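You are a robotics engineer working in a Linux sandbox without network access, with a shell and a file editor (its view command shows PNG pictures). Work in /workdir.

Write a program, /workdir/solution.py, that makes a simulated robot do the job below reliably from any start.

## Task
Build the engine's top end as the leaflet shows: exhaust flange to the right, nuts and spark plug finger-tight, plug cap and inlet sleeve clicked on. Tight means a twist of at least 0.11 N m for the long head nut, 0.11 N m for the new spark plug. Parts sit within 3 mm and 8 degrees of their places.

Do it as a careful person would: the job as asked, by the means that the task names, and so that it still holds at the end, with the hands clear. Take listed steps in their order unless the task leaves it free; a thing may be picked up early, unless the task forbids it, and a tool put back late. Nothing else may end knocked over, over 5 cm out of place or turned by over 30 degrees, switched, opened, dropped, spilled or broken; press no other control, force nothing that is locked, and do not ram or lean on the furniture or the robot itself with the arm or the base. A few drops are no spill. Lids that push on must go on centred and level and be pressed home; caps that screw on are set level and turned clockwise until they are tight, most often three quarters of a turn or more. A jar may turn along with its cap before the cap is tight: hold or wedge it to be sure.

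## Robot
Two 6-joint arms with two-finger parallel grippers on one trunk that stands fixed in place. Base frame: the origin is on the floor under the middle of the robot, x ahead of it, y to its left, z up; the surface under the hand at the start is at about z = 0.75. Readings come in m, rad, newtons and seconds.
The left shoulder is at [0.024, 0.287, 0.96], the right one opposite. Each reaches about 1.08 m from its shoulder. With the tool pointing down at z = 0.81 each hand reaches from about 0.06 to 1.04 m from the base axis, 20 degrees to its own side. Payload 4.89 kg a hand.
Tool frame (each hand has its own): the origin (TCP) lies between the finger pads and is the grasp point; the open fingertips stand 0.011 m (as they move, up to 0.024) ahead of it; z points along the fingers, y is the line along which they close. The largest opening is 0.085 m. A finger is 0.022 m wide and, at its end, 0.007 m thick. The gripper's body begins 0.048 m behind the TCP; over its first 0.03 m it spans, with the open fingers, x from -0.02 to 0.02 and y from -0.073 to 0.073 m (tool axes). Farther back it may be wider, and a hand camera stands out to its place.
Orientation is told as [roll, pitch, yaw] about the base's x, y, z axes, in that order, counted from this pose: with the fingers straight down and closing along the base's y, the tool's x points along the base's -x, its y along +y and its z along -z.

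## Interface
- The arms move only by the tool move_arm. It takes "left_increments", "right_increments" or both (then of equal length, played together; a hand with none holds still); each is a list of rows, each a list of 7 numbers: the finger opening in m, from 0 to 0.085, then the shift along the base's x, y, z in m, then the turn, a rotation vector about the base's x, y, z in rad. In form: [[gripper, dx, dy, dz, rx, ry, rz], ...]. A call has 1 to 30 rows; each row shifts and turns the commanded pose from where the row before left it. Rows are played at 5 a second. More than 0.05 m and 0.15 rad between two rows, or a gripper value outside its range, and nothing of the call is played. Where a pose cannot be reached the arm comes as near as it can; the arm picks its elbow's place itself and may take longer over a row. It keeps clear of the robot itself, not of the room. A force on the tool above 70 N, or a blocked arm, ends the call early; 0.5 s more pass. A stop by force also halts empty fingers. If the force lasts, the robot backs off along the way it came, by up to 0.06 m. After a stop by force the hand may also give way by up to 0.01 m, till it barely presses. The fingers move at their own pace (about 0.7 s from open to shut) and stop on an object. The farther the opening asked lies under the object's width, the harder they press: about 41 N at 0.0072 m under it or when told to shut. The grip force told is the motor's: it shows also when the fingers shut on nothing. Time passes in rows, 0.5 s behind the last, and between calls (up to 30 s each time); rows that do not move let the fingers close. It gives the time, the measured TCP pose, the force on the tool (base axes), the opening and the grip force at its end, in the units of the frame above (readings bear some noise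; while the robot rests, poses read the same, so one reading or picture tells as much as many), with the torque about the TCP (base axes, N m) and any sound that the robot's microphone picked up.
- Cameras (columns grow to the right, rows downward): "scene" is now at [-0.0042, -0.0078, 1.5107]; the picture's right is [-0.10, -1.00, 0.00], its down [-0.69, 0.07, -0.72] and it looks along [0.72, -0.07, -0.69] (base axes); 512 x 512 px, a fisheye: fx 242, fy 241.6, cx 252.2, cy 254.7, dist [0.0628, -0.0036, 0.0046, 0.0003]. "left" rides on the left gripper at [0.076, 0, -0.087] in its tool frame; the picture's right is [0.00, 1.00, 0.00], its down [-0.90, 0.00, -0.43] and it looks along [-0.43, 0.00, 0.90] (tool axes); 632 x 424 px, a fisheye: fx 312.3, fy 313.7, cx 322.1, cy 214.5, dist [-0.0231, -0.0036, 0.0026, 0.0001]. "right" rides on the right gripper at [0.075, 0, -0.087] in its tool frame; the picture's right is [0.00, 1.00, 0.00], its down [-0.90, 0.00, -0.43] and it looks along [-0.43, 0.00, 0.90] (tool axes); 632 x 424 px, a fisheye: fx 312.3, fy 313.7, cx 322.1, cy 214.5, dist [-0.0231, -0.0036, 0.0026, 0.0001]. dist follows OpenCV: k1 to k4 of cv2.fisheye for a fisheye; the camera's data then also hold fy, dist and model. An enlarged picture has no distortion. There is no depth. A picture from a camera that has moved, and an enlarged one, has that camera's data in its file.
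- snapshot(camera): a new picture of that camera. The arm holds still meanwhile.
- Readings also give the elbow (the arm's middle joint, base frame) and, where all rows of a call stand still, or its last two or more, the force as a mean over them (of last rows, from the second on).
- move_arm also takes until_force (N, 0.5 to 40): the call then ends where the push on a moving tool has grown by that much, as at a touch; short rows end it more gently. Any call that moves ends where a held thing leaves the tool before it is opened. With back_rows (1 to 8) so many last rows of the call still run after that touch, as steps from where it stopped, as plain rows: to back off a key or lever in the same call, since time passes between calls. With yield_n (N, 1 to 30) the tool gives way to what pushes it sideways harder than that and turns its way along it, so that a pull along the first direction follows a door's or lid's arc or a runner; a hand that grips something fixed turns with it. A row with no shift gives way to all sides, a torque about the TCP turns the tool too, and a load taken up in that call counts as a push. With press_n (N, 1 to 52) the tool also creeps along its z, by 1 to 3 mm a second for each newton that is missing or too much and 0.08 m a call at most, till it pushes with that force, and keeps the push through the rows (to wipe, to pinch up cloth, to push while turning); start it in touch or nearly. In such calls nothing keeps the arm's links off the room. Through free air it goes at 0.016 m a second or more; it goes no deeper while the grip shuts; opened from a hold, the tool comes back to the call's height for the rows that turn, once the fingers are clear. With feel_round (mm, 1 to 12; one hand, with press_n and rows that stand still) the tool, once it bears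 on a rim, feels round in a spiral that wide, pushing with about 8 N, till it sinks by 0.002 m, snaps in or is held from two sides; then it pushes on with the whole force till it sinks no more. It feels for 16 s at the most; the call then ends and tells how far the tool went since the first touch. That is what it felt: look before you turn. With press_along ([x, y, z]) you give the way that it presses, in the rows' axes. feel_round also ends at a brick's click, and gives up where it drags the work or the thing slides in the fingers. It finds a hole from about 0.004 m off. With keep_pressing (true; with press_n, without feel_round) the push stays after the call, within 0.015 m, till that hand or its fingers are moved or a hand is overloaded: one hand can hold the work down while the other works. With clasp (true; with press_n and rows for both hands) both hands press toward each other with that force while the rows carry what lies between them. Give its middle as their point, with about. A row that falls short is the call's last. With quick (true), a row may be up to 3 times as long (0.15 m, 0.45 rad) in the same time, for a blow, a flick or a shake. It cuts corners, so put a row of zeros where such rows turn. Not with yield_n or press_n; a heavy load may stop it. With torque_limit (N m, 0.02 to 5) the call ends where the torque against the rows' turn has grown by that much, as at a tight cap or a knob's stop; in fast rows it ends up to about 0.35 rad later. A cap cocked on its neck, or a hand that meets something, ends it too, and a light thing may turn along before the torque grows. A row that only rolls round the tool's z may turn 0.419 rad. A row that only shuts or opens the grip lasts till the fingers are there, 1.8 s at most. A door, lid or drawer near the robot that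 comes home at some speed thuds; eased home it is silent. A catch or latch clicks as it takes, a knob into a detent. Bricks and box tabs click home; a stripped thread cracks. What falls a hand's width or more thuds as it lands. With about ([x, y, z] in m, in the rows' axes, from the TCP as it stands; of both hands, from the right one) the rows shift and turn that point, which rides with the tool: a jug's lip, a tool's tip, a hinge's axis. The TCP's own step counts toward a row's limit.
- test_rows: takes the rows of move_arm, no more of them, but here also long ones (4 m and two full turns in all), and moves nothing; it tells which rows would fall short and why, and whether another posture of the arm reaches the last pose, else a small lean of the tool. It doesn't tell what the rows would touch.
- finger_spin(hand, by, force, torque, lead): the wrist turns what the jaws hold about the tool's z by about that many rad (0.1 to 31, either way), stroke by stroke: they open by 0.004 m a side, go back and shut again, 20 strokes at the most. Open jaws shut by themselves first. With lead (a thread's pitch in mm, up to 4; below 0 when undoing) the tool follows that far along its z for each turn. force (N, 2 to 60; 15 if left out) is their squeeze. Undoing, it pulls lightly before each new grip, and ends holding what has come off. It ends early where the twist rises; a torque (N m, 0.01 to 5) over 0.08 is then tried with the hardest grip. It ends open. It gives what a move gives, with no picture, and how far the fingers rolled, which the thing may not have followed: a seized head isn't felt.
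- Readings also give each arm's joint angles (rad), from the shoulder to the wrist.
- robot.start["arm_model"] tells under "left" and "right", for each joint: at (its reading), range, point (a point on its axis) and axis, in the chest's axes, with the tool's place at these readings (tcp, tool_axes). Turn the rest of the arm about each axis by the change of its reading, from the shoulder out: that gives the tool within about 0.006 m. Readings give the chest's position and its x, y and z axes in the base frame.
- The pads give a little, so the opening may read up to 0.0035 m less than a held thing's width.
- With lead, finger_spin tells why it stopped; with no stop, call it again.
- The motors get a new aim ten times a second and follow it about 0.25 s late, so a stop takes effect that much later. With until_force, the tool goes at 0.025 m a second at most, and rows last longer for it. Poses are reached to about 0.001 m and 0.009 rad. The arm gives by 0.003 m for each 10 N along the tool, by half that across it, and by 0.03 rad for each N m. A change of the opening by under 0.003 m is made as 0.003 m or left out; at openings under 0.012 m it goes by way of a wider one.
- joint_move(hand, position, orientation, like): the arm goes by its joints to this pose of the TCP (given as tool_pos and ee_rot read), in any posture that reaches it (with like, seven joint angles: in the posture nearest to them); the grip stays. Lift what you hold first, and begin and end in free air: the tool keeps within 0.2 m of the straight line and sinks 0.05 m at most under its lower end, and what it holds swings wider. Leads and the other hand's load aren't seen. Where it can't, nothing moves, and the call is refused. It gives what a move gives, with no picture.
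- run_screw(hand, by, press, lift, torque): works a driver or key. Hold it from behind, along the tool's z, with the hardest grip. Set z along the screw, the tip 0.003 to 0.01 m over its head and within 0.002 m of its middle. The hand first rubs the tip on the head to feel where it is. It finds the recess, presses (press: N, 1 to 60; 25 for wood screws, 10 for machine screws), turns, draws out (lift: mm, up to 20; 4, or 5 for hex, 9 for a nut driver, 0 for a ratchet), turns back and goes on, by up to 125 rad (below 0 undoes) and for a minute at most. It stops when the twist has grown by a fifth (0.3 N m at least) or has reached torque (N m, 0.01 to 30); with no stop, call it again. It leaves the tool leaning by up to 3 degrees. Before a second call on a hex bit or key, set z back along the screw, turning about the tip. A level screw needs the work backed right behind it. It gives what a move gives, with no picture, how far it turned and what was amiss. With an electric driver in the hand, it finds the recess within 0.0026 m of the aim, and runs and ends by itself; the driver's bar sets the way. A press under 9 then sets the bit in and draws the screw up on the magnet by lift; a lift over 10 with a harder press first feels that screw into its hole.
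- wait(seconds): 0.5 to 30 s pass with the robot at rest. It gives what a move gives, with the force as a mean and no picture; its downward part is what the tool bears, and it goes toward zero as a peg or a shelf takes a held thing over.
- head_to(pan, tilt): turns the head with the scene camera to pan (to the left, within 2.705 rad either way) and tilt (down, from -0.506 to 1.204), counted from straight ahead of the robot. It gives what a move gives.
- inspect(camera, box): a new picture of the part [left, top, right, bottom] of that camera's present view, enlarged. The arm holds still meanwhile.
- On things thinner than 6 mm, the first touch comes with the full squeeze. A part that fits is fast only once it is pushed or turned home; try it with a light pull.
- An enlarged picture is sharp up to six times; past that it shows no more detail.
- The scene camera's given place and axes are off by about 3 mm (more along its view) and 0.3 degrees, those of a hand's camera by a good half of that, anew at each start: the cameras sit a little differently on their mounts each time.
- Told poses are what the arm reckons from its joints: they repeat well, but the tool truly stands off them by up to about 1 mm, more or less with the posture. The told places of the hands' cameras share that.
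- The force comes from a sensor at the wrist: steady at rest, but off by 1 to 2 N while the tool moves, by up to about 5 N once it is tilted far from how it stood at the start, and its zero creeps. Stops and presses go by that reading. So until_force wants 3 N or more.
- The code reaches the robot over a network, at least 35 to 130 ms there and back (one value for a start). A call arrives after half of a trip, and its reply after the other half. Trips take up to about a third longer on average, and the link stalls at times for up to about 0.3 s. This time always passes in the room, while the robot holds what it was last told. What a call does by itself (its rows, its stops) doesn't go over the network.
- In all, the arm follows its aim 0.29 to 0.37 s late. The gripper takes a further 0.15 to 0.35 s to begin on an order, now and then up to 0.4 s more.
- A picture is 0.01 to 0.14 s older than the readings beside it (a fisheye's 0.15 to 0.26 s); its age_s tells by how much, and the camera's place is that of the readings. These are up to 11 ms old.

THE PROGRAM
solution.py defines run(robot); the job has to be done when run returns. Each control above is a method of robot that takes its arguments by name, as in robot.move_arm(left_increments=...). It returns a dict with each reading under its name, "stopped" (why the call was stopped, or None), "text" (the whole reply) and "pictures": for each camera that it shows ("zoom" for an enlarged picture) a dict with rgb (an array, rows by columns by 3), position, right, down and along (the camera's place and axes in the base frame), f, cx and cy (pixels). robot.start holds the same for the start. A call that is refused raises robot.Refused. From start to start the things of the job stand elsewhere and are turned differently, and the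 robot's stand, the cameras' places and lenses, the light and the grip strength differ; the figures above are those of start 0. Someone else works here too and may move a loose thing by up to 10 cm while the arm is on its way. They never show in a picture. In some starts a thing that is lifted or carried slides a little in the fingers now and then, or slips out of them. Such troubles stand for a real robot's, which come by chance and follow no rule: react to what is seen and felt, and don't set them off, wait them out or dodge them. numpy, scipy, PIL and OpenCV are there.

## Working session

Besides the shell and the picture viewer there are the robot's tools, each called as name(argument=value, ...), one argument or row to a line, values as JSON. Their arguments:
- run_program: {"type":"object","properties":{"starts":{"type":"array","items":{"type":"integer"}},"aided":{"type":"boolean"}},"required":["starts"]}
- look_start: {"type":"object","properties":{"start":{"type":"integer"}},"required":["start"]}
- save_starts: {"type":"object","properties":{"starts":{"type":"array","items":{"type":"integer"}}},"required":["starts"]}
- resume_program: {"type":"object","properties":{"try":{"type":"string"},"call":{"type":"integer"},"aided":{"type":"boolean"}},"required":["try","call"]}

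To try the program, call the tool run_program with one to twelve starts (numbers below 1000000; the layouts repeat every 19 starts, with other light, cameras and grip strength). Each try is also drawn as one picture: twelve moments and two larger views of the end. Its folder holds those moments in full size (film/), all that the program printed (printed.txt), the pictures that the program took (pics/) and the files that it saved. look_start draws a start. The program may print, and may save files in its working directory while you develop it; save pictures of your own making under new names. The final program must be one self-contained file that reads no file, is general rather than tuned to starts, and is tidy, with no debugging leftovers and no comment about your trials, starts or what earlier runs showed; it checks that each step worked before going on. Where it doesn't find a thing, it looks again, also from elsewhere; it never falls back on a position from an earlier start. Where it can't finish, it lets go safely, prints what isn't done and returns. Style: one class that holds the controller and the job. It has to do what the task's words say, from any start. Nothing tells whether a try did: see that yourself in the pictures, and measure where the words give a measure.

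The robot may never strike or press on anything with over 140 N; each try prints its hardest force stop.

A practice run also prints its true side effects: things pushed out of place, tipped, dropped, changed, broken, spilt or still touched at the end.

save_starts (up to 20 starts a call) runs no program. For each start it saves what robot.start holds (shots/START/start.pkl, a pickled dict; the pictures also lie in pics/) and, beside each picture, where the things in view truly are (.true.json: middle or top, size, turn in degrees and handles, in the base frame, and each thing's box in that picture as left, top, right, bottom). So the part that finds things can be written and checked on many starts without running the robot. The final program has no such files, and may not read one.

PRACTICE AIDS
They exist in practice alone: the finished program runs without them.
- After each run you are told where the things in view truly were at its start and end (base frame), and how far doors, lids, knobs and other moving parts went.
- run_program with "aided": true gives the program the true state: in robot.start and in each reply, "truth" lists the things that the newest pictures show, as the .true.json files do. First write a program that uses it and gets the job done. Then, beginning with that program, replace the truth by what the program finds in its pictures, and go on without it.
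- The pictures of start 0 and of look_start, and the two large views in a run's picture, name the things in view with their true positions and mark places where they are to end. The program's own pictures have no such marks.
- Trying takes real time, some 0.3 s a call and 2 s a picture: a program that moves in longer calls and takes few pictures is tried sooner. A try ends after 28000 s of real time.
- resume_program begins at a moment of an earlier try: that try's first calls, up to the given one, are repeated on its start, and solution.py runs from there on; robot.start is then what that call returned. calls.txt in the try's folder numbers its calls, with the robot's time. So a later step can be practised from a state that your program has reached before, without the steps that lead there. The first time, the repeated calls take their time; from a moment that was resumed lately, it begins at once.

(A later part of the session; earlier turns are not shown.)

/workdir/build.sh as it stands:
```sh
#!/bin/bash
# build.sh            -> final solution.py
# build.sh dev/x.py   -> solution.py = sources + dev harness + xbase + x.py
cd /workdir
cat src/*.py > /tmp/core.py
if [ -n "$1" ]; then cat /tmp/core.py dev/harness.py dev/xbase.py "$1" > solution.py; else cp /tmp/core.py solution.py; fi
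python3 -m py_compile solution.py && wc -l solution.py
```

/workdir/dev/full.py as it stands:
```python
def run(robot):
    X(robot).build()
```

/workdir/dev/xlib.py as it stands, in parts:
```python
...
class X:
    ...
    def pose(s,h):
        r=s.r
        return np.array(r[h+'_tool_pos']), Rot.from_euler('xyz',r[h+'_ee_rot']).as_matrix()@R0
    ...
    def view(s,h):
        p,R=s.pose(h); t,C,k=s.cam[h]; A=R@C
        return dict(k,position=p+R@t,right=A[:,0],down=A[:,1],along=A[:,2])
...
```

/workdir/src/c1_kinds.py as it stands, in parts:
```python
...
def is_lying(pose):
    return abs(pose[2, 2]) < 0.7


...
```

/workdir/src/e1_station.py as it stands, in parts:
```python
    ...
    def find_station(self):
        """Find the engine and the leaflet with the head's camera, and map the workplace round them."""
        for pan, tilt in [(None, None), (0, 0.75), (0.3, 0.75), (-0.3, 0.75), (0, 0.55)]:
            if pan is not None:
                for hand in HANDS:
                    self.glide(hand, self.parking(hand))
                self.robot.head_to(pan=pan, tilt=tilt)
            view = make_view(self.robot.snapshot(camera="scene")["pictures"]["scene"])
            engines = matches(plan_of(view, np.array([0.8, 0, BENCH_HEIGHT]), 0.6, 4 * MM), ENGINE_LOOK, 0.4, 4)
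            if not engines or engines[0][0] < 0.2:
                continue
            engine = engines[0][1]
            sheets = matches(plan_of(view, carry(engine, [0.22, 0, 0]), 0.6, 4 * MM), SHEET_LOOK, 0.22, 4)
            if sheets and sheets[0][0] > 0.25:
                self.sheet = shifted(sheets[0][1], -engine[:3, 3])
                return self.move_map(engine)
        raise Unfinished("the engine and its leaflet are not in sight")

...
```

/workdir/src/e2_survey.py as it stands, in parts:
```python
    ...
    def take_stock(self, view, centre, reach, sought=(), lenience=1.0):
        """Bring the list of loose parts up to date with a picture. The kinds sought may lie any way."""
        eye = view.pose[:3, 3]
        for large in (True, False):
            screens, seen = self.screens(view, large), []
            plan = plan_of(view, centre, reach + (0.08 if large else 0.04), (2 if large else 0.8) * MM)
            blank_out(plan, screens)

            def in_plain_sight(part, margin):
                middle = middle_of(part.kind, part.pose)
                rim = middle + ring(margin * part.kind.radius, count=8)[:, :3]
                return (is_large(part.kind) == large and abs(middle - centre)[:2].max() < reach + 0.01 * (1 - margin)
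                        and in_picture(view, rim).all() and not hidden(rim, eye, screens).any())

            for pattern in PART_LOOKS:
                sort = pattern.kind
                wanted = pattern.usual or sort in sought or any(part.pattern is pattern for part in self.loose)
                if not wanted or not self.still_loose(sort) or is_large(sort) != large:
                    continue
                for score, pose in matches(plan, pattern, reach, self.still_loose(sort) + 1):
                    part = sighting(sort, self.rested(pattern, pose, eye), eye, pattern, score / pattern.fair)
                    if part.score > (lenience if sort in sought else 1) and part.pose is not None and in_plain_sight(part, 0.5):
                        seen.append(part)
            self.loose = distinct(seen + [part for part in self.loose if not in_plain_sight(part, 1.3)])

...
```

```bash
cd /workdir && cat src/f_plan.py src/g_handle.py src/h_fit.py
```

```text
    # ------------------------------------------------------------ choosing hand and grip

    def station_cost(self, hand, tool, opening, rise, boxes):
        """How awkward it is to work at a tool pose and come to it from rise above; inf if it cannot be done."""
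        raised = shifted(tool, rise * UP)
        if self.room(hand, tool, boxes[:1], opening) < -MM or self.room(hand, raised, boxes, opening) < 2 * MM:
            return np.inf
        room = self.room(hand, tool, boxes[1:], opening)
        if room < -0.5 * MM:
            return np.inf
        spare = min(self.spare_reach(hand, tool), self.spare_reach(hand, raised))
        return (0.5 * np.exp(-room / (6 * MM)) + 0.6 * np.exp(-spare / 0.015)
                + 0.03 * abs(self.roll(hand, tool)) + 0.5 * max(abs(self.roll(hand, tool)) - 2.5, 0))

    def picks(self, part):
        """The ways to take hold of a part."""
        sort, boxes, found = part.kind, self.obstacles(but=part), []
        for hand, grip in itertools.product(HANDS, sort.side_grips if is_lying(part.pose) else sort.grips):
            for play in (PICK_PLAY, PICK_PLAY / 2):
                costs = [(self.station_cost(hand, self.above_bench(pose @ grip.tool), grip.width + play, 0.03, boxes), pose)
                         for pose in likenesses(sort, part.pose)]
                cost, start = min(costs, key=lambda pick: pick[0])
                if cost < np.inf:
                    cost += grip.cost + 0.3 * (play < PICK_PLAY) + 0.3 * (self.arms[hand].base[1] * (start - self.engine)[1, 3] < 0)
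                    cost += sum(0.3 * (move.grip is grip and move.hand == hand) + 0.3 * np.allclose(move.part.pose, part.pose, atol=0.05)
                                for move in self.mishaps)
                    found.append(SimpleNamespace(cost=cost, part=part, hand=hand, grip=grip, start=start, opening=grip.width + play))
                    break
        return found

    def moves(self, picks, goals, rise):
        """The ways to bring a part, taken in one of these ways, to one of the goal poses; the easiest first."""
        boxes, found = self.obstacles(but=picks[0].part) if picks else [], []
        for pick, goal in itertools.product(picks, goals):
            cost = self.station_cost(pick.hand, goal @ pick.grip.tool, pick.grip.width + RELEASE_PLAY, rise, boxes)
            if cost < np.inf:
                found.append(SimpleNamespace(**{**vars(pick), "cost": pick.cost + cost}, goal=goal, fits=False))
        return sorted(found, key=lambda move: move.cost)

    def above_bench(self, tool):
        """A grasp pose, raised if need be so that the fingertips stay off the bench."""
        lowest = carry(tool, [[x, 0, tip_reach(0.02)] for x in (-0.011, 0.011)])[:, 2].min()
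        return shifted(tool, max(self.engine[2, 3] + 0.3 * MM - lowest, 0) * UP)

    def fitting_move(self, part, seat):
        """The easiest way to take a part straight to its seat, or None. At full stretch a nut may lean a little."""
        picks = [] if is_lying(part.pose) else self.picks(part)
        for lean in (0, 0.02, 0.04)[:1 + 2 * (seat.finish == "screw")]:
            place = shifted(self.engine @ seat.pose, seat.let_go * UP)
            goals = [frame(place[:3, 3], turn([0, -lean, 0]) @ pose[:3, :3]) for pose in likenesses(part.kind, place)]
            for move in self.moves(picks, goals, seat.entry - seat.let_go + 6 * MM):
                move.fits = True
                return move
        return None

    def free_spots(self, part):
        """Places on the bench with room round them and well inside its edge, the handiest first."""
        spots = carry(self.engine, [(x, y, 0) for x in np.arange(-0.15, 0.13, 0.02) for y in np.arange(-0.46, 0.26, 0.02)])
        inside = (spots - self.engine[:3, 3])[:, 0] - BENCH[0][0] * MM - part.kind.high[0]
        room = box_distances(spots + 2 * MM * UP, self.obstacles(but=part)[1:]).min(1) - part.kind.high[0] * 1.3
        way = sum(np.linalg.norm(spots - pose[:3, 3], axis=1) for pose in (part.pose, self.engine))
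        order = np.argsort(0.5 * way + 0.3 * inside - 5 * np.minimum(room, 0.045) - 4 * np.minimum(inside, 0.07))
        chosen = []
        for spot in spots[order][(room[order] > 0.012) & (inside[order] > 0.01)]:
            if all(np.linalg.norm(spot - other) > 0.05 for other in chosen):
                chosen.append(spot)
        return chosen[:14]

    def staging_move(self, part, seat, lay=True):
        """A way to set a part down so that it can be taken to its seat from there, or None."""
        sort, picks, yaws = part.kind, self.picks(part), degrees(0, 360, 15)
        spots = self.free_spots(part) if picks else []
        for spot in spots:
            for move in self.moves(picks, [upright(spot, yaw) for yaw in yaws], 0.03)[:1 + 20 * (sort.period > 2)]:
                if self.fitting_move(SimpleNamespace(kind=sort, pose=move.goal, was=getattr(part, "was", part)), seat):
                    return move
        for spot in spots[:5] if lay and is_lying(part.pose) else []:
            goals = [lying(spot + sort.lies_at * UP - heading(yaw) * sort.height / 2, yaw) for yaw in yaws[::2]]
            for move in self.moves(picks, goals, 0.03)[:3]:
                if self.staging_move(SimpleNamespace(kind=sort, pose=move.goal, was=part), seat, False):
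                    return move
        return None

    def next_move(self, parts, seat):
        """The best next move with one of these parts on the way to a seat, or None."""
        direct = [move for move in (self.fitting_move(part, seat) for part in parts) if move]
        if direct:
            return min(direct, key=lambda move: move.cost)
        parts = sorted(parts, key=lambda part: min([pick.cost for pick in self.picks(part)], default=np.inf))
        for lay, part in itertools.product((False, True), parts):
            move = self.staging_move(part, seat, lay)
            if move:
                return move
        return None

    # ------------------------------------------------------------ picking up and setting down

    def look_at(self, hand, sort, pose):
        return self.look(hand, middle_of(sort, pose), max(1.25 * sort.radius, 0.025))

    def measure(self, sort, pose, views, slack):
        """Where a part rests, from close pictures."""
        if is_lying(pose):
            sway = 0.07 * (sort is PLUG)
            pose, quality = fit_part(sort, pose, views, [0.4 * MM, slack, slack, 0.04, sway, sway], pose[:3, :3])
        else:
            pose, quality = fit_part(sort, pose, views, [slack, slack, 0.5 * MM, 0, 0, 0.04 * bool(sort.period)])
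        if quality < FAIR_FIT:
            raise Setback(f"the {sort.name} is not as it was seen")
        return pose

    def revisit(self, move):
        """Look again at the part that a move is to take, and at its neighbours. Gives the part as it is now."""
        hand, sort, middle = move.hand, move.part.kind, middle_of(move.part.kind, move.part.pose)
        self.arms[hand].opening = WIDE_OPEN
        view = self.look_from_above(hand, middle, 0.16, 0.27 + sort.height / 2, 0.15, yaw_of(move.start @ move.grip.tool))
        if view is None:
            return move.part
        self.take_stock(view, middle, 0.12, [sort], 0.75)
        for part in self.parts_of(sort):
            if np.linalg.norm(middle_of(sort, part.pose) - middle) < 0.012:
                part.views = [self.look_at(hand, sort, part.pose)]
                part.pose = self.measure(sort, part.pose, part.views, 1.2 * MM)
                return part
        raise Setback(f"the {sort.name} is no longer where it was")

    def pick(self, move):
        hand, grip, sort, pose = move.hand, move.grip, move.part.kind, move.start
        arm = self.arms[hand]
        self.take_over(hand)
        arm.opening = move.opening
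        self.travel(hand, self.hover_over(pose @ grip.tool, sort, pose))
        view = self.look_at(hand, sort, pose)
        if sort is PLUG:
            pose = self.measure(sort, pose, [*move.part.views, view], 1.5 * MM)
        pose = self.measure(sort, pose, [view], 1.2 * MM)
        grasp = self.above_bench(pose @ grip.tool)
        self.glide(hand, self.hover_over(grasp, sort, pose, 3 * MM), pace=0.015)
        if self.feel(hand, (grasp - arm.aim)[:3, 3], 6, 4 * MM):
            if (self.tool(hand) - grasp)[2, 3] > 2 * MM:
                raise Setback(f"a finger came down on something beside the {sort.name}")
            self.glide(hand, shifted(arm.aim, 0.9 * MM * UP))
        else:
            self.play(hand, [arm.aim] * 2)
        self.take_hold(hand, sort, pose, grip)
        self.loose = [part for part in self.loose if part is not move.part]
        self.glide(hand, shifted(arm.aim, 0.028 * UP), pace=0.012)
        self.check_grip(hand)

    def take_hold(self, hand, sort, pose, grip):
        self.set_jaws(hand, grip.width - sort.squeeze)
        if abs(self.gap(hand) - grip.width) > 4 * MM:
            raise Setback(f"the fingers did not close on the {sort.name}")
        self.arms[hand].held = SimpleNamespace(kind=sort, home=pose, width=self.gap(hand), grip=inverse(self.tool(hand)) @ pose)

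    def hover_over(self, grasp, sort, pose, margin=0.012):
        """The grasp pose, raised until the fingertips clear the part's top by a margin."""
        top = max(middle[2] + abs(axes[2]) @ half for middle, axes, half, _ in solids(sort, pose))
        lowest = carry(grasp, [[x, 0, tip_reach(0.02)] for x in (-0.011, 0.011)])[:, 2].min()
        return shifted(grasp, (top + margin - lowest) * UP)

    def is_holding(self, hand):
        arm = self.arms[hand]
        return arm.held is not None and self.gap(hand) > max(arm.held.width - 2.6 * MM, arm.opening + MM)

    def check_grip(self, hand):
        """Measure how the held part sits in the fingers, allowing for more slip only if less does not explain it."""
        held = self.arms[hand].held
        if not self.is_holding(hand):
            raise Setback(f"the {held.kind.name} has left the fingers")
        view = self.look_at(hand, held.kind, self.tool(hand) @ held.grip)
        spread = np.array([0.6, 0.7, 0.6, 30, 30, 10] if is_large(held.kind) else [0.6, 0.4, 0.6, 4, 20, 4]) * MM
        fits = []
        for looser in (1, 3, 8):
            slip = np.array([looser, 1, looser, 1, looser, 1]) * spread
            pose, quality = fit_part(held.kind, view.tool @ held.grip, [view], slip, view.tool[:3, :3])
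            fits.append((quality - 0.06 * len(fits), pose))
            if quality > GOOD_FIT:
                break
        quality, pose = max(fits, key=lambda fit: fit[0])
        if quality < FAIR_FIT:
            raise Setback(f"the {held.kind.name} cannot be made out in the fingers")
        held.grip = inverse(view.tool) @ pose

    def holding_at(self, hand, pose, rise=0.0):
        """The tool pose that holds the part rise above a pose."""
        return shifted(pose, rise * UP) @ inverse(self.arms[hand].held.grip)

    def height_over(self, hand, pose):
        """How high the held part is above a pose."""
        return (self.tool(hand) @ self.arms[hand].held.grip - pose)[2, 3]

    def release(self, hand):
        arm = self.arms[hand]
        arm.held = None
        self.set_jaws(hand, self.gap(hand) + RELEASE_PLAY)

    def withdraw(self, hand, also=()):
        """Raise the hand until it is clear of everything, and of the boxes given."""
        arm, boxes = self.arms[hand], [*self.obstacles(), *also]
        pose = arm.aim
        load = None if arm.held is None else load_balls(arm.held)
        for rise in np.arange(0, 0.16, 0.004):
            pose = self.pulled_in(hand, shifted(arm.aim, rise * UP), 0.003)
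            if self.room(hand, pose, boxes, load=load) > 9 * MM:
                break
        self.glide(hand, pose, pace=0.015)

    def set_down(self, hand, pose, blind=False):
        """Set the held part down in a pose and let go. Blind, it is not looked at and felt down from higher up."""
        arm = self.arms[hand]
        sort, margin = arm.held.kind, 0.022 if blind else 5 * MM
        self.travel(hand, self.holding_at(hand, pose, 0.028))
        if not blind:
            self.check_grip(hand)
        self.glide(hand, self.holding_at(hand, pose, margin), pace=0.012)
        if self.feel(hand, -(margin + 4 * MM) * UP, 3, 1 * MM):
            self.glide(hand, shifted(arm.aim, 0.8 * MM * UP))
        elif not blind:
            raise Setback(f"the {sort.name} met no support")
        self.release(hand)
        self.loose.append(sighting(sort, pose, pose[:3, 3] + UP))
        self.glide(hand, self.hover_over(arm.aim, sort, pose), pace=0.015)

    def fetch(self, seat):
        """Find a part for a seat, stand it up or shift it as needed, and take it. Gives the last move."""
        sort = seat.kind
        for _ in range(4):
            for effort in range(4):
                move = self.next_move(self.parts_of(sort), seat)
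                if move:
                    break
                self.survey([sort], self.last_seen, effort)
            move = move or self.next_move(self.parts_of(sort), seat)
            if move is None:
                raise Unfinished(f"no {sort.name} can be {'taken' if self.parts_of(sort) else 'found'}")
            self.last_seen = move.part.pose[:3, 3]
            self.mishaps.append(move)
            part = self.revisit(move)
            self.mishaps.pop()
            move = self.next_move([part], seat)
            if move is None:
                continue
            self.mishaps.append(move)
            self.pick(move)
            if move.fits:
                return move
            self.set_down(move.hand, move.goal)
            self.mishaps.pop()
        raise Setback(f"the {sort.name} has not come to stand ready")

    # ------------------------------------------------------------ fitting

    def built_up(self, but=None):
        """The fitted parts that are tall enough to hide something, as boxes."""
        return [b for part in self.fitted if part.kind is not but and part.kind.height > 0.01 for b in solids(part.kind, part.pose)]

    def engine_in(self, view, hand, guide, screens=()):
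        """The engine's frame, shifted to where a picture shows the guide: the engine or a part on it."""
        engine = self.arms[hand].engine
        start = engine if guide is ENGINE else engine @ inverse(self.engine) @ next(part.pose for part in self.fitted if part.kind is guide)
        pose, quality = fit_part(guide, start, [view], [0.7 * MM, 0.7 * MM, 0.2 * MM, 0, 0, 0.001 if guide is ENGINE else 0.02],
                                 screens=[*screens, *self.built_up(but=guide)])
        return shifted(engine, (pose - start)[:3, 3] * [1, 1, 0]) if quality >= FAIR_FIT else engine

    def line_up(self, hand, seat, goal):
        """Hold the part just over the way into its seat. Gives the seat as this hand finds it."""
        arm, sort = self.arms[hand], seat.kind
        hover = self.pulled_in(hand, self.holding_at(hand, arm.engine @ goal, seat.entry + HOVER), 0.004)
        aside = shifted(hover, 0.01 * UP - 0.07 * heading(yaw_of(hover)))
        peek = is_large(sort) and self.room(hand, aside, self.obstacles(), load=load_balls(arm.held)) > 0.012
        self.travel(hand, aside if peek else hover)
        view = self.look(hand, carry(arm.engine @ goal, [0, 0, seat.entry]), 0.06 if is_large(sort) else 0.045)
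        pose = self.engine_in(view, hand, seat.guide, solids(sort, view.tool @ arm.held.grip)) @ goal
        if peek:
            self.travel(hand, hover)
        self.check_grip(hand)
        self.settle(hand, self.holding_at(hand, pose, seat.entry + 2.5 * MM))
        return pose

    def lower(self, hand, pose, height, beyond):
        """Take the held part down to a height over its seat, feeling round wherever it catches."""
        arm = self.arms[hand]
        for _ in range(4):
            before = self.height_over(hand, pose)
            self.feel(hand, (height - before - beyond) * UP, 5, 3 * MM if before - height > 0.012 else 1.5 * MM)
            if self.height_over(hand, pose) < height + 1.5 * MM:
                return True
            self.play(hand, [arm.aim] * 3, press_n=8, feel_round=3, press_along=[0, 0, -1])
            if self.height_over(hand, pose) < height + 1.5 * MM:
                return True
            if self.height_over(hand, pose) > before - 4 * MM:
                return False
        return False

    def insert(self, hand, seat, goal):
        """Bring the held part into its seat as far as it goes freely. Gives the seat as this hand finds it."""
        height = seat.let_go if seat.finish == "set" else seat.entry - 3 * MM
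        for _ in range(3):
            pose = self.line_up(hand, seat, goal)
            if self.lower(hand, pose, height, 0 if seat.let_go else 3 * MM):
                self.check_grip(hand)
                if self.height_over(hand, pose) < height + 3 * MM:
                    return pose
            self.glide(hand, shifted(self.arms[hand].aim, (seat.entry + 6 * MM - self.height_over(hand, pose)) * UP), pace=0.012)
            self.check_grip(hand)
        raise Setback(f"the {seat.kind.name} does not go in")

    def screw_down(self, hand, seat, pose, grip):
        """Spin the part in the fingers until it is finger-tight. Tells whether it is."""
        arm, sort = self.arms[hand], seat.kind
        for _ in range(7):
            self.reading = self.robot.finger_spin(hand=hand, by=31, lead=THREAD_PITCH, torque=FINGER_TIGHT)
            arm.aim, arm.opening, arm.held = self.tool(hand), self.gap(hand), None
            if self.reading["stopped"]:
                return "twist" in self.reading["stopped"]
            expected = upright((arm.aim @ inverse(grip.tool))[:3, 3], yaw_of(arm.aim @ inverse(grip.tool)))
            seen, quality = fit_part(sort, expected, [self.look_at(hand, sort, expected)], [0.5 * MM, 0.5 * MM, 2.5 * MM, 0, 0, 0.3])
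            sunk = min((expected - seen)[2, 3], (expected - pose)[2, 3])
            if quality >= FAIR_FIT and sunk > MM:
                self.glide(hand, shifted(arm.aim, -sunk * UP))
        return False

    def click_on(self, hand, seat, pose):
        """Push the held part home and try it with a light pull. Tells whether it holds."""
        arm = self.arms[hand]
        self.feel(hand, -(self.height_over(hand, pose) + 0.012) * UP, 40, 1.5 * MM)
        self.play(hand, [arm.aim] * 3, press_n=50, press_along=[0, 0, -1])
        self.play(hand, [arm.aim] * 3, press_n=1, press_along=[0, 0, -1])
        holds = self.feel(hand, 4 * MM * UP, 4, 0.8 * MM)
        self.feel(hand, -6 * MM * UP, 8, 0.8 * MM)
        return holds

    def finish(self, hand, seat, pose, grip):
        """Make the part fast as its step asks, let go and draw back. Tells whether it is fast."""
        self.delivered = True
        if seat.finish == "screw":
            fast = self.screw_down(hand, seat, pose, grip)
        else:
            fast = seat.finish == "set" or self.click_on(hand, seat, pose)
            self.release(hand)
        self.withdraw(hand, solids(seat.kind, shifted(pose, (seat.entry if seat.finish != "set" else 0) * UP)))
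        return fast

    def find_in_seat(self, hand, seat):
        """Look at a seat. Gives the pose, in the engine's frame, of the part in or over it, or None."""
        sort, place = seat.kind, seat.pose[:3, 3]
        outward = np.arctan2(place[1], place[0]) if place[:2].any() else np.pi
        self.arms[hand].opening = WIDE_OPEN
        self.fitted.append(SimpleNamespace(kind=sort, pose=shifted(self.engine @ seat.pose, 0.012 * UP)))
        try:
            view = self.look_from_above(hand, carry(self.engine @ seat.pose, [0, 0, sort.height]), 0.075, 0.21, 0.42, outward)
        finally:
            self.fitted.pop()
        if view is None:
            raise Setback(f"no view of the {sort.name}")
        engine = self.engine_in(view, hand, seat.guide, solids(sort, self.engine @ seat.pose))
        screens = [] if sort.height > 0.02 or place[2] > 0.1 else solids(ENGINE, engine)[6:]
        fits = []
        for rise in np.arange(0, seat.entry + 4 * MM, 7 * MM):
            spread = [0.5 * MM, 0.5 * MM, 2.5 * MM, 0.02, 0.02, 0.3 * (seat.finish == "screw") + 0.005]
            fits.append(fit_part(sort, shifted(engine @ seat.pose, rise * UP), [view], spread, screens=screens))
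            if fits[-1][1] > GOOD_FIT:
                break
        pose, quality = max(fits, key=lambda fit: fit[1])
        return inverse(engine) @ pose if quality >= FAIR_FIT else None

    def rework(self, seat, found):
        """Take hold again of a part that is not home yet and finish it. Tells whether it is then fast."""
        part = sighting(seat.kind, self.engine @ found, None)
        move = self.fitting_move(part, seat)
        if move is None:
            raise Setback(f"the {seat.kind.name} cannot be taken hold of again")
        hand, arm = move.hand, self.arms[move.hand]
        pose = arm.engine @ inverse(self.engine) @ move.start
        self.take_over(hand)
        arm.opening = move.opening
        self.travel(hand, self.hover_over(pose @ move.grip.tool, seat.kind, pose))
        if self.feel(hand, (pose @ move.grip.tool - arm.aim)[:3, 3], 6, 4 * MM):
            raise Setback(f"a finger came down on something beside the {seat.kind.name}")
        self.take_hold(hand, seat.kind, pose, move.grip)
        home = shifted(pose, (seat.pose - found)[2, 3] * UP)
        if seat.finish == "set":
            self.lower(hand, home, seat.let_go, 0 if seat.let_go else 3 * MM)
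        return self.finish(hand, seat, home, move.grip)

    # ------------------------------------------------------------ the job

    def recover(self):
        """After a setback: put back what is still held, and get both hands empty and clear."""
        for hand in HANDS:
            arm = self.arms[hand]
            self.play(hand, [arm.aim] * 2)
            if arm.held is not None:
                self.last_seen = self.tool(hand)[:3, 3]
            if self.is_holding(hand) and not self.delivered:
                try:
                    self.withdraw(hand)
                    self.set_down(hand, arm.held.home, blind=True)
                    continue
                except Setback as trouble:
                    print(f"While putting it back: {trouble}.")
            if self.gap(hand) < WIDE_OPEN - RELEASE_PLAY:
                self.release(hand)
            self.withdraw(hand)

    def install(self, seat):
        """Carry out one step of the leaflet and see that it worked."""
        self.mishaps, self.delivered, fast, hand = [], False, False, HANDS[0]
        for _ in range(ATTEMPTS):
            try:
                if not self.delivered:
                    move = self.fetch(seat)
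                    hand, goal = move.hand, shifted(inverse(self.engine) @ move.goal, -seat.let_go * UP)
                    fast = self.finish(hand, seat, self.insert(hand, seat, goal), move.grip)
                found = self.find_in_seat(hand, seat)
                if found is None:
                    self.delivered, self.last_seen = False, self.engine[:3, 3]
                    raise Setback(f"the {seat.kind.name} is not in its place")
                home = np.linalg.norm((found - seat.pose)[:3, 3]) < 2.5 * MM and angle_between(found[:3, 2], UP) < 0.09
                if home and (fast or seat.finish == "set"):
                    self.fitted.append(SimpleNamespace(kind=seat.kind, pose=self.engine @ upright(seat.pose[:3, 3], yaw_of(found))))
                    return
                fast = self.rework(seat, found)
            except Setback as trouble:
                print(f"Trying again: {trouble}.")
                self.recover()
        raise Unfinished(f"the {seat.kind.name} could not be fitted")

    def prepare(self):
        self.find_station()
        for hand in HANDS:
            if not any(self.calibrate(hand) > GOOD_FIT for _ in range(3)):
                raise Unfinished(f"the {hand} camera cannot make out the engine")
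            self.move_map(self.arms[hand].engine)
        self.last_seen = carry(self.engine, [-0.08, -0.46, 0])
        for effort in range(2):
            self.survey(KINDS, self.last_seen, effort)

    def build(self):
        try:
            self.prepare()
            for seat in LEAFLET:
                self.install(seat)
        except (Setback, Unfinished, self.robot.Refused) as trouble:
            print(f"Stopped: {trouble}.")
        for hand in HANDS if self.engine is not None else ():
            self.park(hand)
        left = [seat.kind.name for seat in LEAFLET[len(self.fitted):]]
        print("Not done: " + ", ".join(left) + "." if left else "The top end is built.")


def run(robot):
    TopEndBuilder(robot).build()
```

```bash
cd /workdir && sed -i 's/    return abs(pose\[2, 2\]) < 0.7/    return bool(abs(pose[2, 2]) < 0.7)/' src/c1_kinds.py && sed -i 's/engines\[0\]\[0\] < 0.2:/engines[0][0] < 0.27:/; s/sheets\[0\]\[0\] > 0.25:/sheets[0][0] > 0.18:/' src/e1_station.py && ./build.sh dev/full.py && cat dev/show.py dev/ov.py dev/mock.py dev/runmock.py dev/t.py truth.py
```

```text
1751 solution.py
def mkview(pic):
    return make_view(pic)
def lv(f): return mkview(pickle.load(open(f+'.pkl','rb')))
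def moved(v,d):
    return SimpleNamespace(**{**vars(v),'pose':v.pose@frame(d[:3],turn(d[3:6]))})
def dumpview(v,name,**extra):
    d={k:x for k,x in vars(v).items() if k not in('image','features')}; d.update(extra)
    cv2.imwrite(name+'.png',(np.clip(v.image,0,1)*255+0.5).astype(np.uint8)[:,:,::-1]); pickle.dump(d,open(name+'.vw','wb'))
def loadview(name):
    name=name[:-3] if name.endswith('.vw') else name
    v=SimpleNamespace(**pickle.load(open(name+'.vw','rb'))); v.image=cv2.imread(name+'.png')[:,:,::-1].astype(np.float32)/255; v.fingers=[(*b,0.0)[:4] for b in v.fingers]; return v
def draw(v,edges,s=1,col=(0,255,0),im=None):
    if im is None:
        im=(np.clip(v.image,0,1)*255).astype(np.uint8)[:,:,::-1].copy()
        if s!=1: im=cv2.resize(im,None,fx=s,fy=s,interpolation=cv2.INTER_CUBIC)
    for p in project(v,edges[:,:3]):
        if np.all(abs(p)<5000): cv2.circle(im,tuple(np.round(((p+0.5)*s-0.5)*16).astype(int)),16,col,-1,cv2.LINE_AA,4)
    return im
def drawpart(v,sort,pose,**k): return draw(v,placed(pose,seen_edges(sort,pose,v)),**k)
def ortho(v,pose,half,step,grid=None):
    im=np.nan_to_num(sample(v,project(v,plan_grid(pose,half,step))))[::-1,::-1,::-1]
    im=(np.clip(im,0,1)*255).astype(np.uint8).copy(); n=im.shape[0]
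    if grid:
        for k in range(-int(half/grid),int(half/grid)+1):
            p=int(round((n-1)/2-k*grid/step))
            o=im.copy(); cv2.line(o,(p,0),(p,n),(0,255,255),1); cv2.line(o,(0,p),(n,p),(0,255,255),1); im=cv2.addWeighted(o,0.25,im,0.75,0)
            cv2.putText(im,f'{k*grid*1000:.0f}',(p+1,n-4),0,0.35,(0,255,255),1); cv2.putText(im,f'{k*grid*1000:.0f}',(1,p-2),0,0.35,(0,255,255),1)
    return im
def truth_pose(t,K):
    c=np.array(t['centre']); yaw=np.radians(t['yaw'])
    if t['tilt']>45:
        p=lying(c,yaw+LYING_YAW); return shifted(p,-p[:3,2]*K.height/2)
    p=upright(c-UP*K.height/2,yaw)
    if K is BARREL: p=p@frame([-.007,0,0])
    if K is NUT or K is PLUG: p=p@upright([0,0,0],np.pi/2)
    return p
LYING_YAW=-np.pi/2
def colours(view, points): return sample(view, project(view, points)[None])[0]
# ov.py RUNDIR cols size n1 n2 ... : overlays of fits / plain views
from t import *
by={k.name:k for k in KINDS+[ENGINE]}
d='/workdir/runs/'+sys.argv[1]; ims=[]
for n in sys.argv[4:]:
    f=glob.glob(f'{d}/{int(n):03d}_*.fit')
    if f:
        F=pickle.load(open(f[0],'rb')); v=loadview(d+'/'+F['view']); K=by[F['kind']]; im=draw(v,placed(F['end'],seen_edges(K,F['end'],v,F['screens']))); t=os.path.basename(f[0])[:-4]+f" {F['q']:.2f}"
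    else:
        f=glob.glob(f'{d}/{int(n):03d}_*.png'); im=cv2.imread(f[0]); t=os.path.basename(f[0])[:-4]
    cv2.putText(im,t,(4,22),0,.75,(0,255,255),2); ims.append(im)
mont(ims,int(sys.argv[2]),int(sys.argv[3]))
import pickle,numpy as np,copy
from scipy.spatial.transform import Rotation as R
class Mock:
    class Refused(Exception): pass
    def __init__(s,start=0):
        s.start=pickle.load(open(f'/workdir/shots/{start}/start.pkl','rb')); s.r=dict(s.start); s.mount={}; s.calls=0
        for h in('left','right'):
            p=s.start['pictures'][h]; s.mount[h]=np.linalg.inv(s.tool(h))@s.T(p['position'],np.column_stack([p['right'],p['down'],p['along']]))
    def T(s,p,A): t=np.eye(4); t[:3,:3]=A; t[:3,3]=p; return t
    def tool(s,h): return s.T(s.r[h+'_tool_pos'],R.from_euler('xyz',s.r[h+'_ee_rot']).as_matrix()@np.diag([-1,1,-1.]))
    def move_arm(s,**k):
        s.r=dict(s.r); s.calls+=1
        for h in('left','right'):
            rows=k.get(h+'_increments')
            if not rows: continue
            assert len(rows)<=30
            for row in rows:
                assert np.linalg.norm(row[1:4])<=.05 and np.linalg.norm(row[4:])<=.15,row
                s.r[h+'_tool_pos']=(np.array(s.r[h+'_tool_pos'])+row[1:4]).tolist()
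                s.r[h+'_ee_rot']=(R.from_rotvec(row[4:])*R.from_euler('xyz',s.r[h+'_ee_rot'])).as_euler('xyz').tolist(); s.r[h+'_finger_gap']=row[0]
            s.r['clock']+=.2*len(rows)+.5
        return s.r
    def inspect(s,camera,box):
        if camera=='scene': p=s.start['pictures']['scene']
        else:
            c=s.tool(camera)@s.mount[camera]; p=dict(position=c[:3,3],right=c[:3,0],down=c[:3,1],along=c[:3,2])
        p=dict(p,rgb=np.zeros((632,632,3),np.uint8),f=600,cx=316,cy=316); p.pop('dist',0); p.pop('fy',0)
        return dict(pictures={'zoom':p})
    def snapshot(s,camera): return dict(s.r,pictures=s.start['pictures'])
    def __getattr__(s,n): return lambda **k:s.r
import sys,os,runpy; sys.path.insert(0,'/workdir/dev')
from mock import Mock
os.makedirs('/tmp/mock',exist_ok=True); os.chdir('/tmp/mock')
m=Mock(int(sys.argv[1]) if len(sys.argv)>1 else 0)
g=runpy.run_path('/workdir/solution.py'); g['run'](m); print('calls',m.calls,'clock',m.r['clock'])
import sys,pickle,glob,json,os,time
sys.path.insert(0,'/workdir/dev'); sys.path.insert(0,'/workdir')
from mont import mont
exec(compile(''.join(open(f).read() for f in sorted(glob.glob('/workdir/src/*.py'))),'/tmp/core_t.py','exec'))
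open('/tmp/core_t.py','w').write(''.join(open(f).read() for f in sorted(glob.glob('/workdir/src/*.py'))))
np.set_printoptions(precision=4,suppress=True,linewidth=170)
exec(open('/workdir/dev/show.py').read())
import json,glob,sys
def truth(s):
    out={}
    for c in ('scene','left','right'):
        for t in json.load(open(f'/workdir/shots/{s}/pics/000_{c}.true.json'))['things']:
            out[(t['name'],tuple(t['centre']))]=t
    return sorted(out.values(),key=lambda t:t['name'])
if __name__=='__main__':
    import pickle
    for s in range(19):
        d=pickle.load(open(f'/workdir/shots/{s}/start.pkl','rb'))
        print('---',s,d['left_tool_pos'],d['right_tool_pos'],d['head pan, tilt'],d['chest position'])
        for t in truth(s): print('  ',t['name'],t['centre'],t['size'],t['yaw'],t['tilt'])
```

run_program(
  starts=[0],
)

```text
start 0: the program ran to its end; ended at 298 s after 148 calls; force stops 0; side effects: none; picture: runs/019_start0/film.png
truly, at the start (base frame, m): green foot gasket middle [0.805, 0.265, 0.763], turned -90.0 degrees; cylinder barrel middle [0.687, 0.119, 0.785], turned -142.0 degrees; copper head gasket middle [0.682, 0.265, 0.763], turned -90.0 degrees; cylinder head middle [0.855, 0.105, 0.765], turned 160.0 degrees; hollow dowel middle [0.664, -0.312, 0.758], turned -89.0 degrees; hollow dowel middle [0.685, -0.345, 0.758], turned 71.0 degrees; head washer middle [0.743, -0.218, 0.763], turned -90.0 degrees; head washer middle [0.651, -0.218, 0.763], turned -90.0 degrees; head washer middle [0.697, -0.218, 0.763], turned -90.0 degrees; head washer middle [0.789, -0.218, 0.763], turned -90.0 degrees; long head nut middle [0.622, -0.158, 0.756], turned 84.0 degrees; long head nut middle [0.646, -0.271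, 0.756], turned 130.0 degrees; long head nut middle [0.85, -0.34, 0.756], turned 0.0 degrees; long head nut middle [0.819, -0.275, 0.756], turned 53.0 degrees; new spark plug middle [0.683, -0.541, 0.76], turned -117.0 degrees; red plug cap middle [0.788, -0.367, 0.76], turned -49.0 degrees
truly, at the end (base frame, m): green foot gasket middle [0.805, 0.265, 0.763], turned -90.0 degrees; cylinder barrel middle [0.687, 0.119, 0.785], turned -142.0 degrees; copper head gasket middle [0.682, 0.265, 0.763], turned -90.0 degrees; cylinder head middle [0.855, 0.105, 0.765], turned 160.0 degrees; hollow dowel middle [0.664, -0.312, 0.758], turned -89.0 degrees; hollow dowel middle [0.683, -0.343, 0.758], turned 69.0 degrees; head washer middle [0.743, -0.218, 0.763], turned -90.0 degrees; head washer middle [0.651, -0.218, 0.763], turned -90.0 degrees; head washer middle [0.697, -0.218, 0.763], turned -90.0 degrees; head washer middle [0.789, -0.218, 0.763], turned -90.0 degrees; long head nut middle [0.622, -0.158, 0.756], turned 84.0 degrees; long head nut middle [0.646, -0.271, 0.756], turned 130.0 degrees; long head nut middle [0.85, -0.34, 0.756], turned 0.0 degrees; long head nut middle [0.819, -0.275, 0.756], turned 53.0 degrees; new spark plug middle [0.683, -0.541, 0.76], turned -117.0 degrees; red plug cap middle [0.788, -0.367, 0.76], turned -49.0 degrees
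dowel[-109, -247]1.1 dowel[-93, -273]1.1 dowelL[-81, -164]1.0 dowelL[-118, -165]0.9 - capL[-4, -294]1.8 nutL[-124, -211]1.4 dowel[-110, -247]1.2 dowel[-93, -272]1.2 dowelL[-80, -160]0.9 dowelL[-121, -160]0.9
    fit 027_dowel_measure q 0.47 d [-0.6 -1.  -0. ] t [ 0. -0. -0.]
  pick hollow dowel left at [-109.8 -247.7   55.9] lean 32 w 12/20 cost 2.9 -> seat
    fit 028_dowel_measure q 0.06 d [ 0.  -1.7 -0. ] t [0. 0. 0.]
Trying again: the hollow dowel is not as it was seen.
 244.1 #119 l jaws 25.8: tcp [-113.1 -235.6  101.9] F [-2.4 -0.5  0.4] gap 25.6/0.1 
 248.4 #122 r jaws 15.8: tcp [-353.4 -265.9  331.3] F [ 0.2  0.1 -0.1] gap 16.0/0.0 
    stock 029 at [ -93. -273.] + capL[-10, -288]1.5 nutL[17, -212]1.5 nutL[-126, -209]1.0 dowel[-96, -268]1.1 dowel[-112, -242]1.0 dowelL[-46, -163]1.0 dowelL[-9, -164]0.9 dowelL[-82, -162]0.9 - capL[-5, -295]1.6 nutL[-124, -214]1.4 dowel[-110, -248]1.1 dowel[-93, -273]1.1 dowelL[-43, -165]1.0 dowelL[-81, -164]1.0 dowelL[-118, -165]0.9 dowelL[0, -158]0.9
    fit 030_dowel_measure q 0.60 d [-0.4  0.2  0. ] t [-0. -0. -0.]
  pick hollow dowel right at [ -96.  -267.3   64. ] lean 26 w 12/20 cost 3.2 -> seat
    fit 031_dowel_measure q 0.23 d [ 0.7 -1.1  0. ] t [0. 0. 0.]
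Trying again: the hollow dowel is not as it was seen.
 271.3 #132 l jaws 30.6: tcp [-354.6  404.8  329.3] F [-0.6 -0.8  0.1] gap 30.8/0.0 
 275.3 #135 r jaws 25.4: tcp [ -90.  -274.9  112. ] F [ 0.4 -0.4  0.9] gap 25.6/0.1 
    stock 032 at [ -96. -267.] + capL[-13, -286]1.3 nutL[14, -212]1.4 dowel[-97, -265]1.1 dowel[-112, -240]1.0 dowelL[-48, -163]0.9 dowelL[-84, -162]0.9 - capL[-10, -288]1.5 nutL[17, -212]1.5 nutL[-126, -209]1.0 dowel[-96, -267]1.1 dowel[-112, -242]1.0 dowelL[-46, -163]1.0 dowelL[-82, -162]0.9
    fit 033_dowel_measure q 0.58 d [-0.1 -0.6 -0. ] t [ 0.  0. -0.]
  pick hollow dowel right at [ -96.9 -265.6   72. ] lean 32 w 12/20 cost 3.3 -> seat
    fit 034_dowel_measure q 0.06 d [-0.5  1.7 -0. ] t [-0. -0. -0.]
Trying again: the hollow dowel is not as it was seen.
 288.4 #143 l jaws 35.8: tcp [-354.5  404.8  329.3] F [-0.3 -0.5  0.3] gap 35.6/0.1 
 292.7 #146 r jaws 25.8: tcp [ -89.8 -275.1  120.1] F [ 0.1 -0.2  0.6] gap 25.6/0.1 
Stopped: the hollow dowel could not be fitted.
Not done: hollow dowel, hollow dowel, green foot gasket, cylinder barrel, copper head gasket, cylinder head, head washer, head washer, head washer, head washer, long head nut, long head nut, long head nut, long head nut, new spark plug, red plug cap, inlet sleeve.
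```

```bash
cd /workdir && head -70 runs/019_start0/printed.txt | cut -c1-420
```

```text
cal left 0.87 [ 0.7741 -0.0693  0.7504]
cal right 0.9 [ 0.7743 -0.0691  0.7504]
    stock 001 at [ -80. -460.] + plugL[-90, -471]1.7 -
    stock 002 at [ 100. -460.] + sleeve[90, -362]1.6 -
    stock 003 at [ 100. -260.] + capL[14, -297]2.4 nutL[76, -270]2.1 washer[-31, -149]1.6 nutL[43, -206]1.4 washer[15, -148]1.3 -
    stock 004 at [ -80. -260.] + washer[-78, -148]2.2 dowel[-110, -242]1.6 dowel[-90, -275]1.6 nutL[-127, -202]1.4 washer[-122, -148]1.6 -
    stock 005 at [-80. -60.] + nutL[-152, -88]1.8 -
    stock 006 at [100. -60.] + -
    stock 007 at [100. 170.] + head[82, 176]2.2 -
    stock 008 at [100. 330.] + gasket[32, 334]2.6 -
    stock 009 at [-80. 330.] + gasket[-90, 336]2.1 -
    stock 010 at [-80. 170.] + barrel[-82, 194]1.8 -
STATE n0 call 38 clock 105.8
===== 0 hollow dowel
    stock 011 at [ -90. -275.] + capL[8, -297]1.8 washer[-78, -153]2.1 washer[-123, -153]1.8 washer[-34, -153]1.7 washer[11, -153]1.6 dowel[-90, -275]1.6 nutL[-127, -204]1.4 dowel[-111, -243]1.5 - capL[12, -297]1.8 nutL[-130, -202]1.8 washer[-78, -149]2.0 dowel[-110, -242]1.6 dowel[-90, -275]1.6 washer[-122, -149]1.4 washer[15, -148]1.2
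    fit 012_dowel_measure q 0.76 d [ 0.3 -0.  -0. ] t [0. 0. 0.]
  pick hollow dowel right at [ -90.1 -275.2   16. ] lean 26 w 12/20 cost 0.8 -> seat
    fit 013_dowel_measure q 0.72 d [-1.2  0.8 -0. ] t [-0. -0.  0.]
 124.5 #46 r until_force=6: tcp [ -81.8 -278.7   37.8] F [ 0.5 -0.7  0.8] gap 20.4/0.0 
 127.4 #48 r jaws -0.5: tcp [ -81.3 -278.9   38.9] F [ 1.1 -0.3  3.2] gap 0.0/30.8 
Trying again: the fingers did not close on the hollow dowel.
 132.4 #52 r jaws 5.0: tcp [ -80.8 -279.    39.1] F [ 1.5 -0.4  4. ] gap 4.8/0.1 
    stock 014 at [ -90. -275.] + capL[4, -296]1.8 washer[-80, -154]2.1 washer[-36, -155]1.9 washer[7, -154]1.8 washer[-124, -154]1.7 nutL[-128, -206]1.5 dowel[-94, -273]1.6 nutL[32, -209]1.3 dowel[-112, -243]1.4 - capL[8, -297]1.8 washer[-78, -153]2.1 washer[-34, -153]1.7 washer[11, -153]1.6 dowel[-90, -275]1.6 nutL[-127, -204]1.4 dowel[-111, -243]1.5
    fit 015_dowel_measure q 0.57 d [-0.4 -0.2  0. ] t [ 0. -0.  0.]
  pick hollow dowel right at [ -94.5 -273.    24. ] lean 32 w 12/20 cost 1.2 -> seat
    fit 016_dowel_measure q 0.58 d [ 0.8  0.  -0. ] t [0. 0. 0.]
 145.9 #60 r until_force=6: tcp [ -87.1 -283.7   46.3] F [0.9 0.  1.2] gap 20.8/0.0 
 148.8 #62 r jaws -0.5: tcp [ -87.1 -283.7   46.4] F [ 0.8 -0.1  1.4] gap 0.0/32.8 
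Trying again: the fingers did not close on the hollow dowel.
 154.2 #66 r jaws 5.0: tcp [ -87.1 -283.7   46.4] F [0.7 0.1 1.3] gap 6.0/0.1 
    stock 017 at [ -94. -273.] + capL[1, -293]1.9 washer[-81, -156]1.9 washer[-38, -156]1.9 washer[3, -156]1.8 washer[-123, -156]1.6 nutL[28, -209]1.3 nutL[-127, -206]1.3 dowel[-94, -271]1.5 dowel[-111, -243]1.4 - capL[4, -296]1.8 washer[-36, -155]1.9 washer[7, -154]1.8 nutL[-128, -206]1.5 dowel[-94, -273]1.6 nutL[32, -209]1.3 dowel[-112, -243]1.4
    fit 018_dowel_measure q 0.61 d [-0.3  0.2 -0. ] t [-0. -0. -0.]
  pick hollow dowel right at [ -94.7 -270.4   32. ] lean 26 w 12/20 cost 1.7 -> seat
    fit 019_dowel_measure q 0.53 d [-0.2  0.1 -0. ] t [ 0. -0.  0.]
 167.5 #74 r until_force=6: tcp [ -89.2 -278.4   54.5] F [ 1.1 -0.2  0.8] gap 20.8/0.0 
 170.6 #76 r jaws -0.5: tcp [ -89.2 -278.5   54.6] F [ 1.  -0.2  0.8] gap 0.0/32.3 
Trying again: the fingers did not close on the hollow dowel.
 176.0 #80 r jaws 5.0: tcp [ -89.2 -278.5   54.6] F [ 1.1 -0.4  0.9] gap 6.0/0.1 
    stock 020 at [ -95. -270.] + capL[-3, -291]1.9 nutL[27, -210]1.6 nutL[-128, -206]1.3 dowel[-95, -270]1.4 dowel[-112, -242]1.3 dowelL[-42, -158]0.9 dowelL[0, -158]0.9 - capL[1, -293]1.9 nutL[44, -206]1.6 washer[-80, -154]2.1 washer[-81, -156]1.9 washer[-38, -156]1.9 washer[3, -156]1.8 washer[-124, -154]1.7 washer[-123, -156]1.6 nutL[28, -209]1.3 nutL[-127, -206]1.3 dowel[-95, -270]1.5 dowel[-111, -243]1.4
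    fit 021_dowel_measure q 0.66 d [-0.6  0.5 -0. ] t [-0. -0. -0.]
  pick hollow dowel right at [ -95.3 -269.1   40. ] lean 32 w 12/20 cost 2.1 -> seat
    fit 022_dowel_measure q 0.31 d [ 0.7 -3.   0. ] t [0. 0. 0.]
 190.2 #88 r until_force=6: tcp [ -87.5 -282.3   62.6] F [0.8 0.2 0.9] gap 20.8/0.2 
 193.3 #90 r jaws -0.5: tcp [ -87.7 -282.3   62.6] F [0.7 0.3 0.9] gap 0.0/33.2 
Trying again: the fingers did not close on the hollow dowel.
 198.5 #94 r jaws 5.0: tcp [ -87.7 -282.3   62.6] F [0.7 0.1 1. ] gap 6.0/0.1 
    stock 023 at [-112. -242.] + capL[-4, -294]1.8 nutL[-124, -211]1.4 dowel[-109, -246]1.2 dowel[-93, -272]1.2 dowelL[-80, -160]0.9 dowelL[-42, -162]0.9 dowelL[-121, -160]0.9 - capL[-3, -291]1.9 washer[-31, -148]1.9 washer[-123, -153]1.8 nutL[-128, -206]1.3 dowel[-95, -269]1.4 dowel[-112, -242]1.3 dowelL[-42, -158]0.9
    fit 024_dowel_measure q 0.55 d [-0.9 -1.1 -0. ] t [ 0. -0.  0.]
  pick hollow dowel left at [-110.  -246.7   48. ] lean 26 w 12/20 cost 2.5 -> seat
    fit 025_dowel_measure q 0.51 d [-0.1  1.7  0. ] t [-0. -0. -0.]
 221.5 #104 l until_force=6: tcp [-112.9 -234.7   69.4] F [-1.2 -0.7  0.2] gap 20.4/0.1 
 224.4 #106 l jaws -0.5: tcp [-112.9 -234.7   69.5] F [-1.1 -0.4  0.3] gap 0.0/28.7 
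Trying again: the fingers did not close on the hollow dowel.
 227.3 #108 l jaws 5.0: tcp [-112.9 -234.6   69.5] F [-1.3 -0.6  0.3] gap 6.0/0.0 
 231.5 #111 r jaws 11.0: tcp [-353.4 -265.9  331.3] F [ 0.3  0.3 -0.2] gap 10.8/0.1 
    stock 026 at [-110. -247.] + capL[-5, -295]1.6 nutL[-124, -214]1.4 dowel[-109, -247]1.1 dowel[-93, -273]1.1 dowelL[-81, -164]1.0 dowelL[-118, -165]0.9 - capL[-4, -294]1.8 nutL[-124, -211]1.4 dowel[-110, -247]1.2 dowel[-93, -272]1.2 dowelL[-80, -160]0.9 dowelL[-121, -160]0.9
    fit 027_dowel_measure q 0.47 d [-0.6 -1.  -0. ] t [ 0. -0. -0.]
  pick hollow dowel left at [-109.8 -247.7   55.9] lean 32 w 12/20 cost 2.9 -> seat
    fit 028_dowel_measure q 0.06 d [ 0.  -1.7 -0. ] t [0. 0. 0.]
Trying again: the hollow dowel is not as it was seen.
 244.1 #119 l jaws 25.8: tcp [-113.1 -235.6  101.9] F [-2.4 -0.5  0.4] gap 25.6/0.1 
 248.4 #122 r jaws 15.8: tcp [-353.4 -265.9  331.3] F [ 0.2  0.1 -0.1] gap 16.0/0.0 
    stock 029 at [ -93. -273.] + capL[-10, -288]1.5 nutL[17, -212]1.5 nutL[-126, -209]1.0 dowel[-96, -268]1.1 dowel[-112, -242]1.0 dowelL[-46, -163]1.0 dowelL[-9, -164]0.9 dowelL[-82, -162]0.9 - capL[-5, -295]1.6 nutL[-124, -214]1.4 dowel[-110, -248]1.1 dowel[-93, -273]1.1 dowelL[-43, -165]1.0 dowelL[-81, -164]1.0 dowelL[-118, -165]0.9 dowelL[0, -158]0.9
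    fit 030_dowel_measure q 0.60 d [-0.4  0.2  0. ] t [-0. -0. -0.]
  pick hollow dowel right at [ -96.  -267.3   64. ] lean 26 w 12/20 cost 3.2 -> seat
    fit 031_dowel_measure q 0.23 d [ 0.7 -1.1  0. ] t [0. 0. 0.]
Trying again: the hollow dowel is not as it was seen.
 271.3 #132 l jaws 30.6: tcp [-354.6  404.8  329.3] F [-0.6 -0.8  0.1] gap 30.8/0.0 
 275.3 #135 r jaws 25.4: tcp [ -90.  -274.9  112. ] F [ 0.4 -0.4  0.9] gap 25.6/0.1 
    stock 032 at [ -96. -267.] + capL[-13, -286]1.3 nutL[14, -212]1.4 dowel[-97, -265]1.1 dowel[-112, -240]1.0 dowelL[-48, -163]0.9 dowelL[-84, -162]0.9 - capL[-10, -288]1.5 nutL[17, -212]1.5 nutL[-126, -209]1.0 dowel[-96, -267]1.1 dowel[-112, -242]1.0 dowelL[-46, -163]1.0 dowelL[-82, -162]0.9
```

```bash
cd /workdir && python3 - <<'E'
import re
p='src/e2_survey.py'; s=open(p).read()
s=s.replace("        eye = view.pose[:3, 3]\n        for large","        eye, centre = view.pose[:3, 3], np.array([*centre[:2], self.engine[2, 3]])\n        for large")
open(p,'w').write(s)
E
./build.sh dev/full.py
```

```text
1751 solution.py
```

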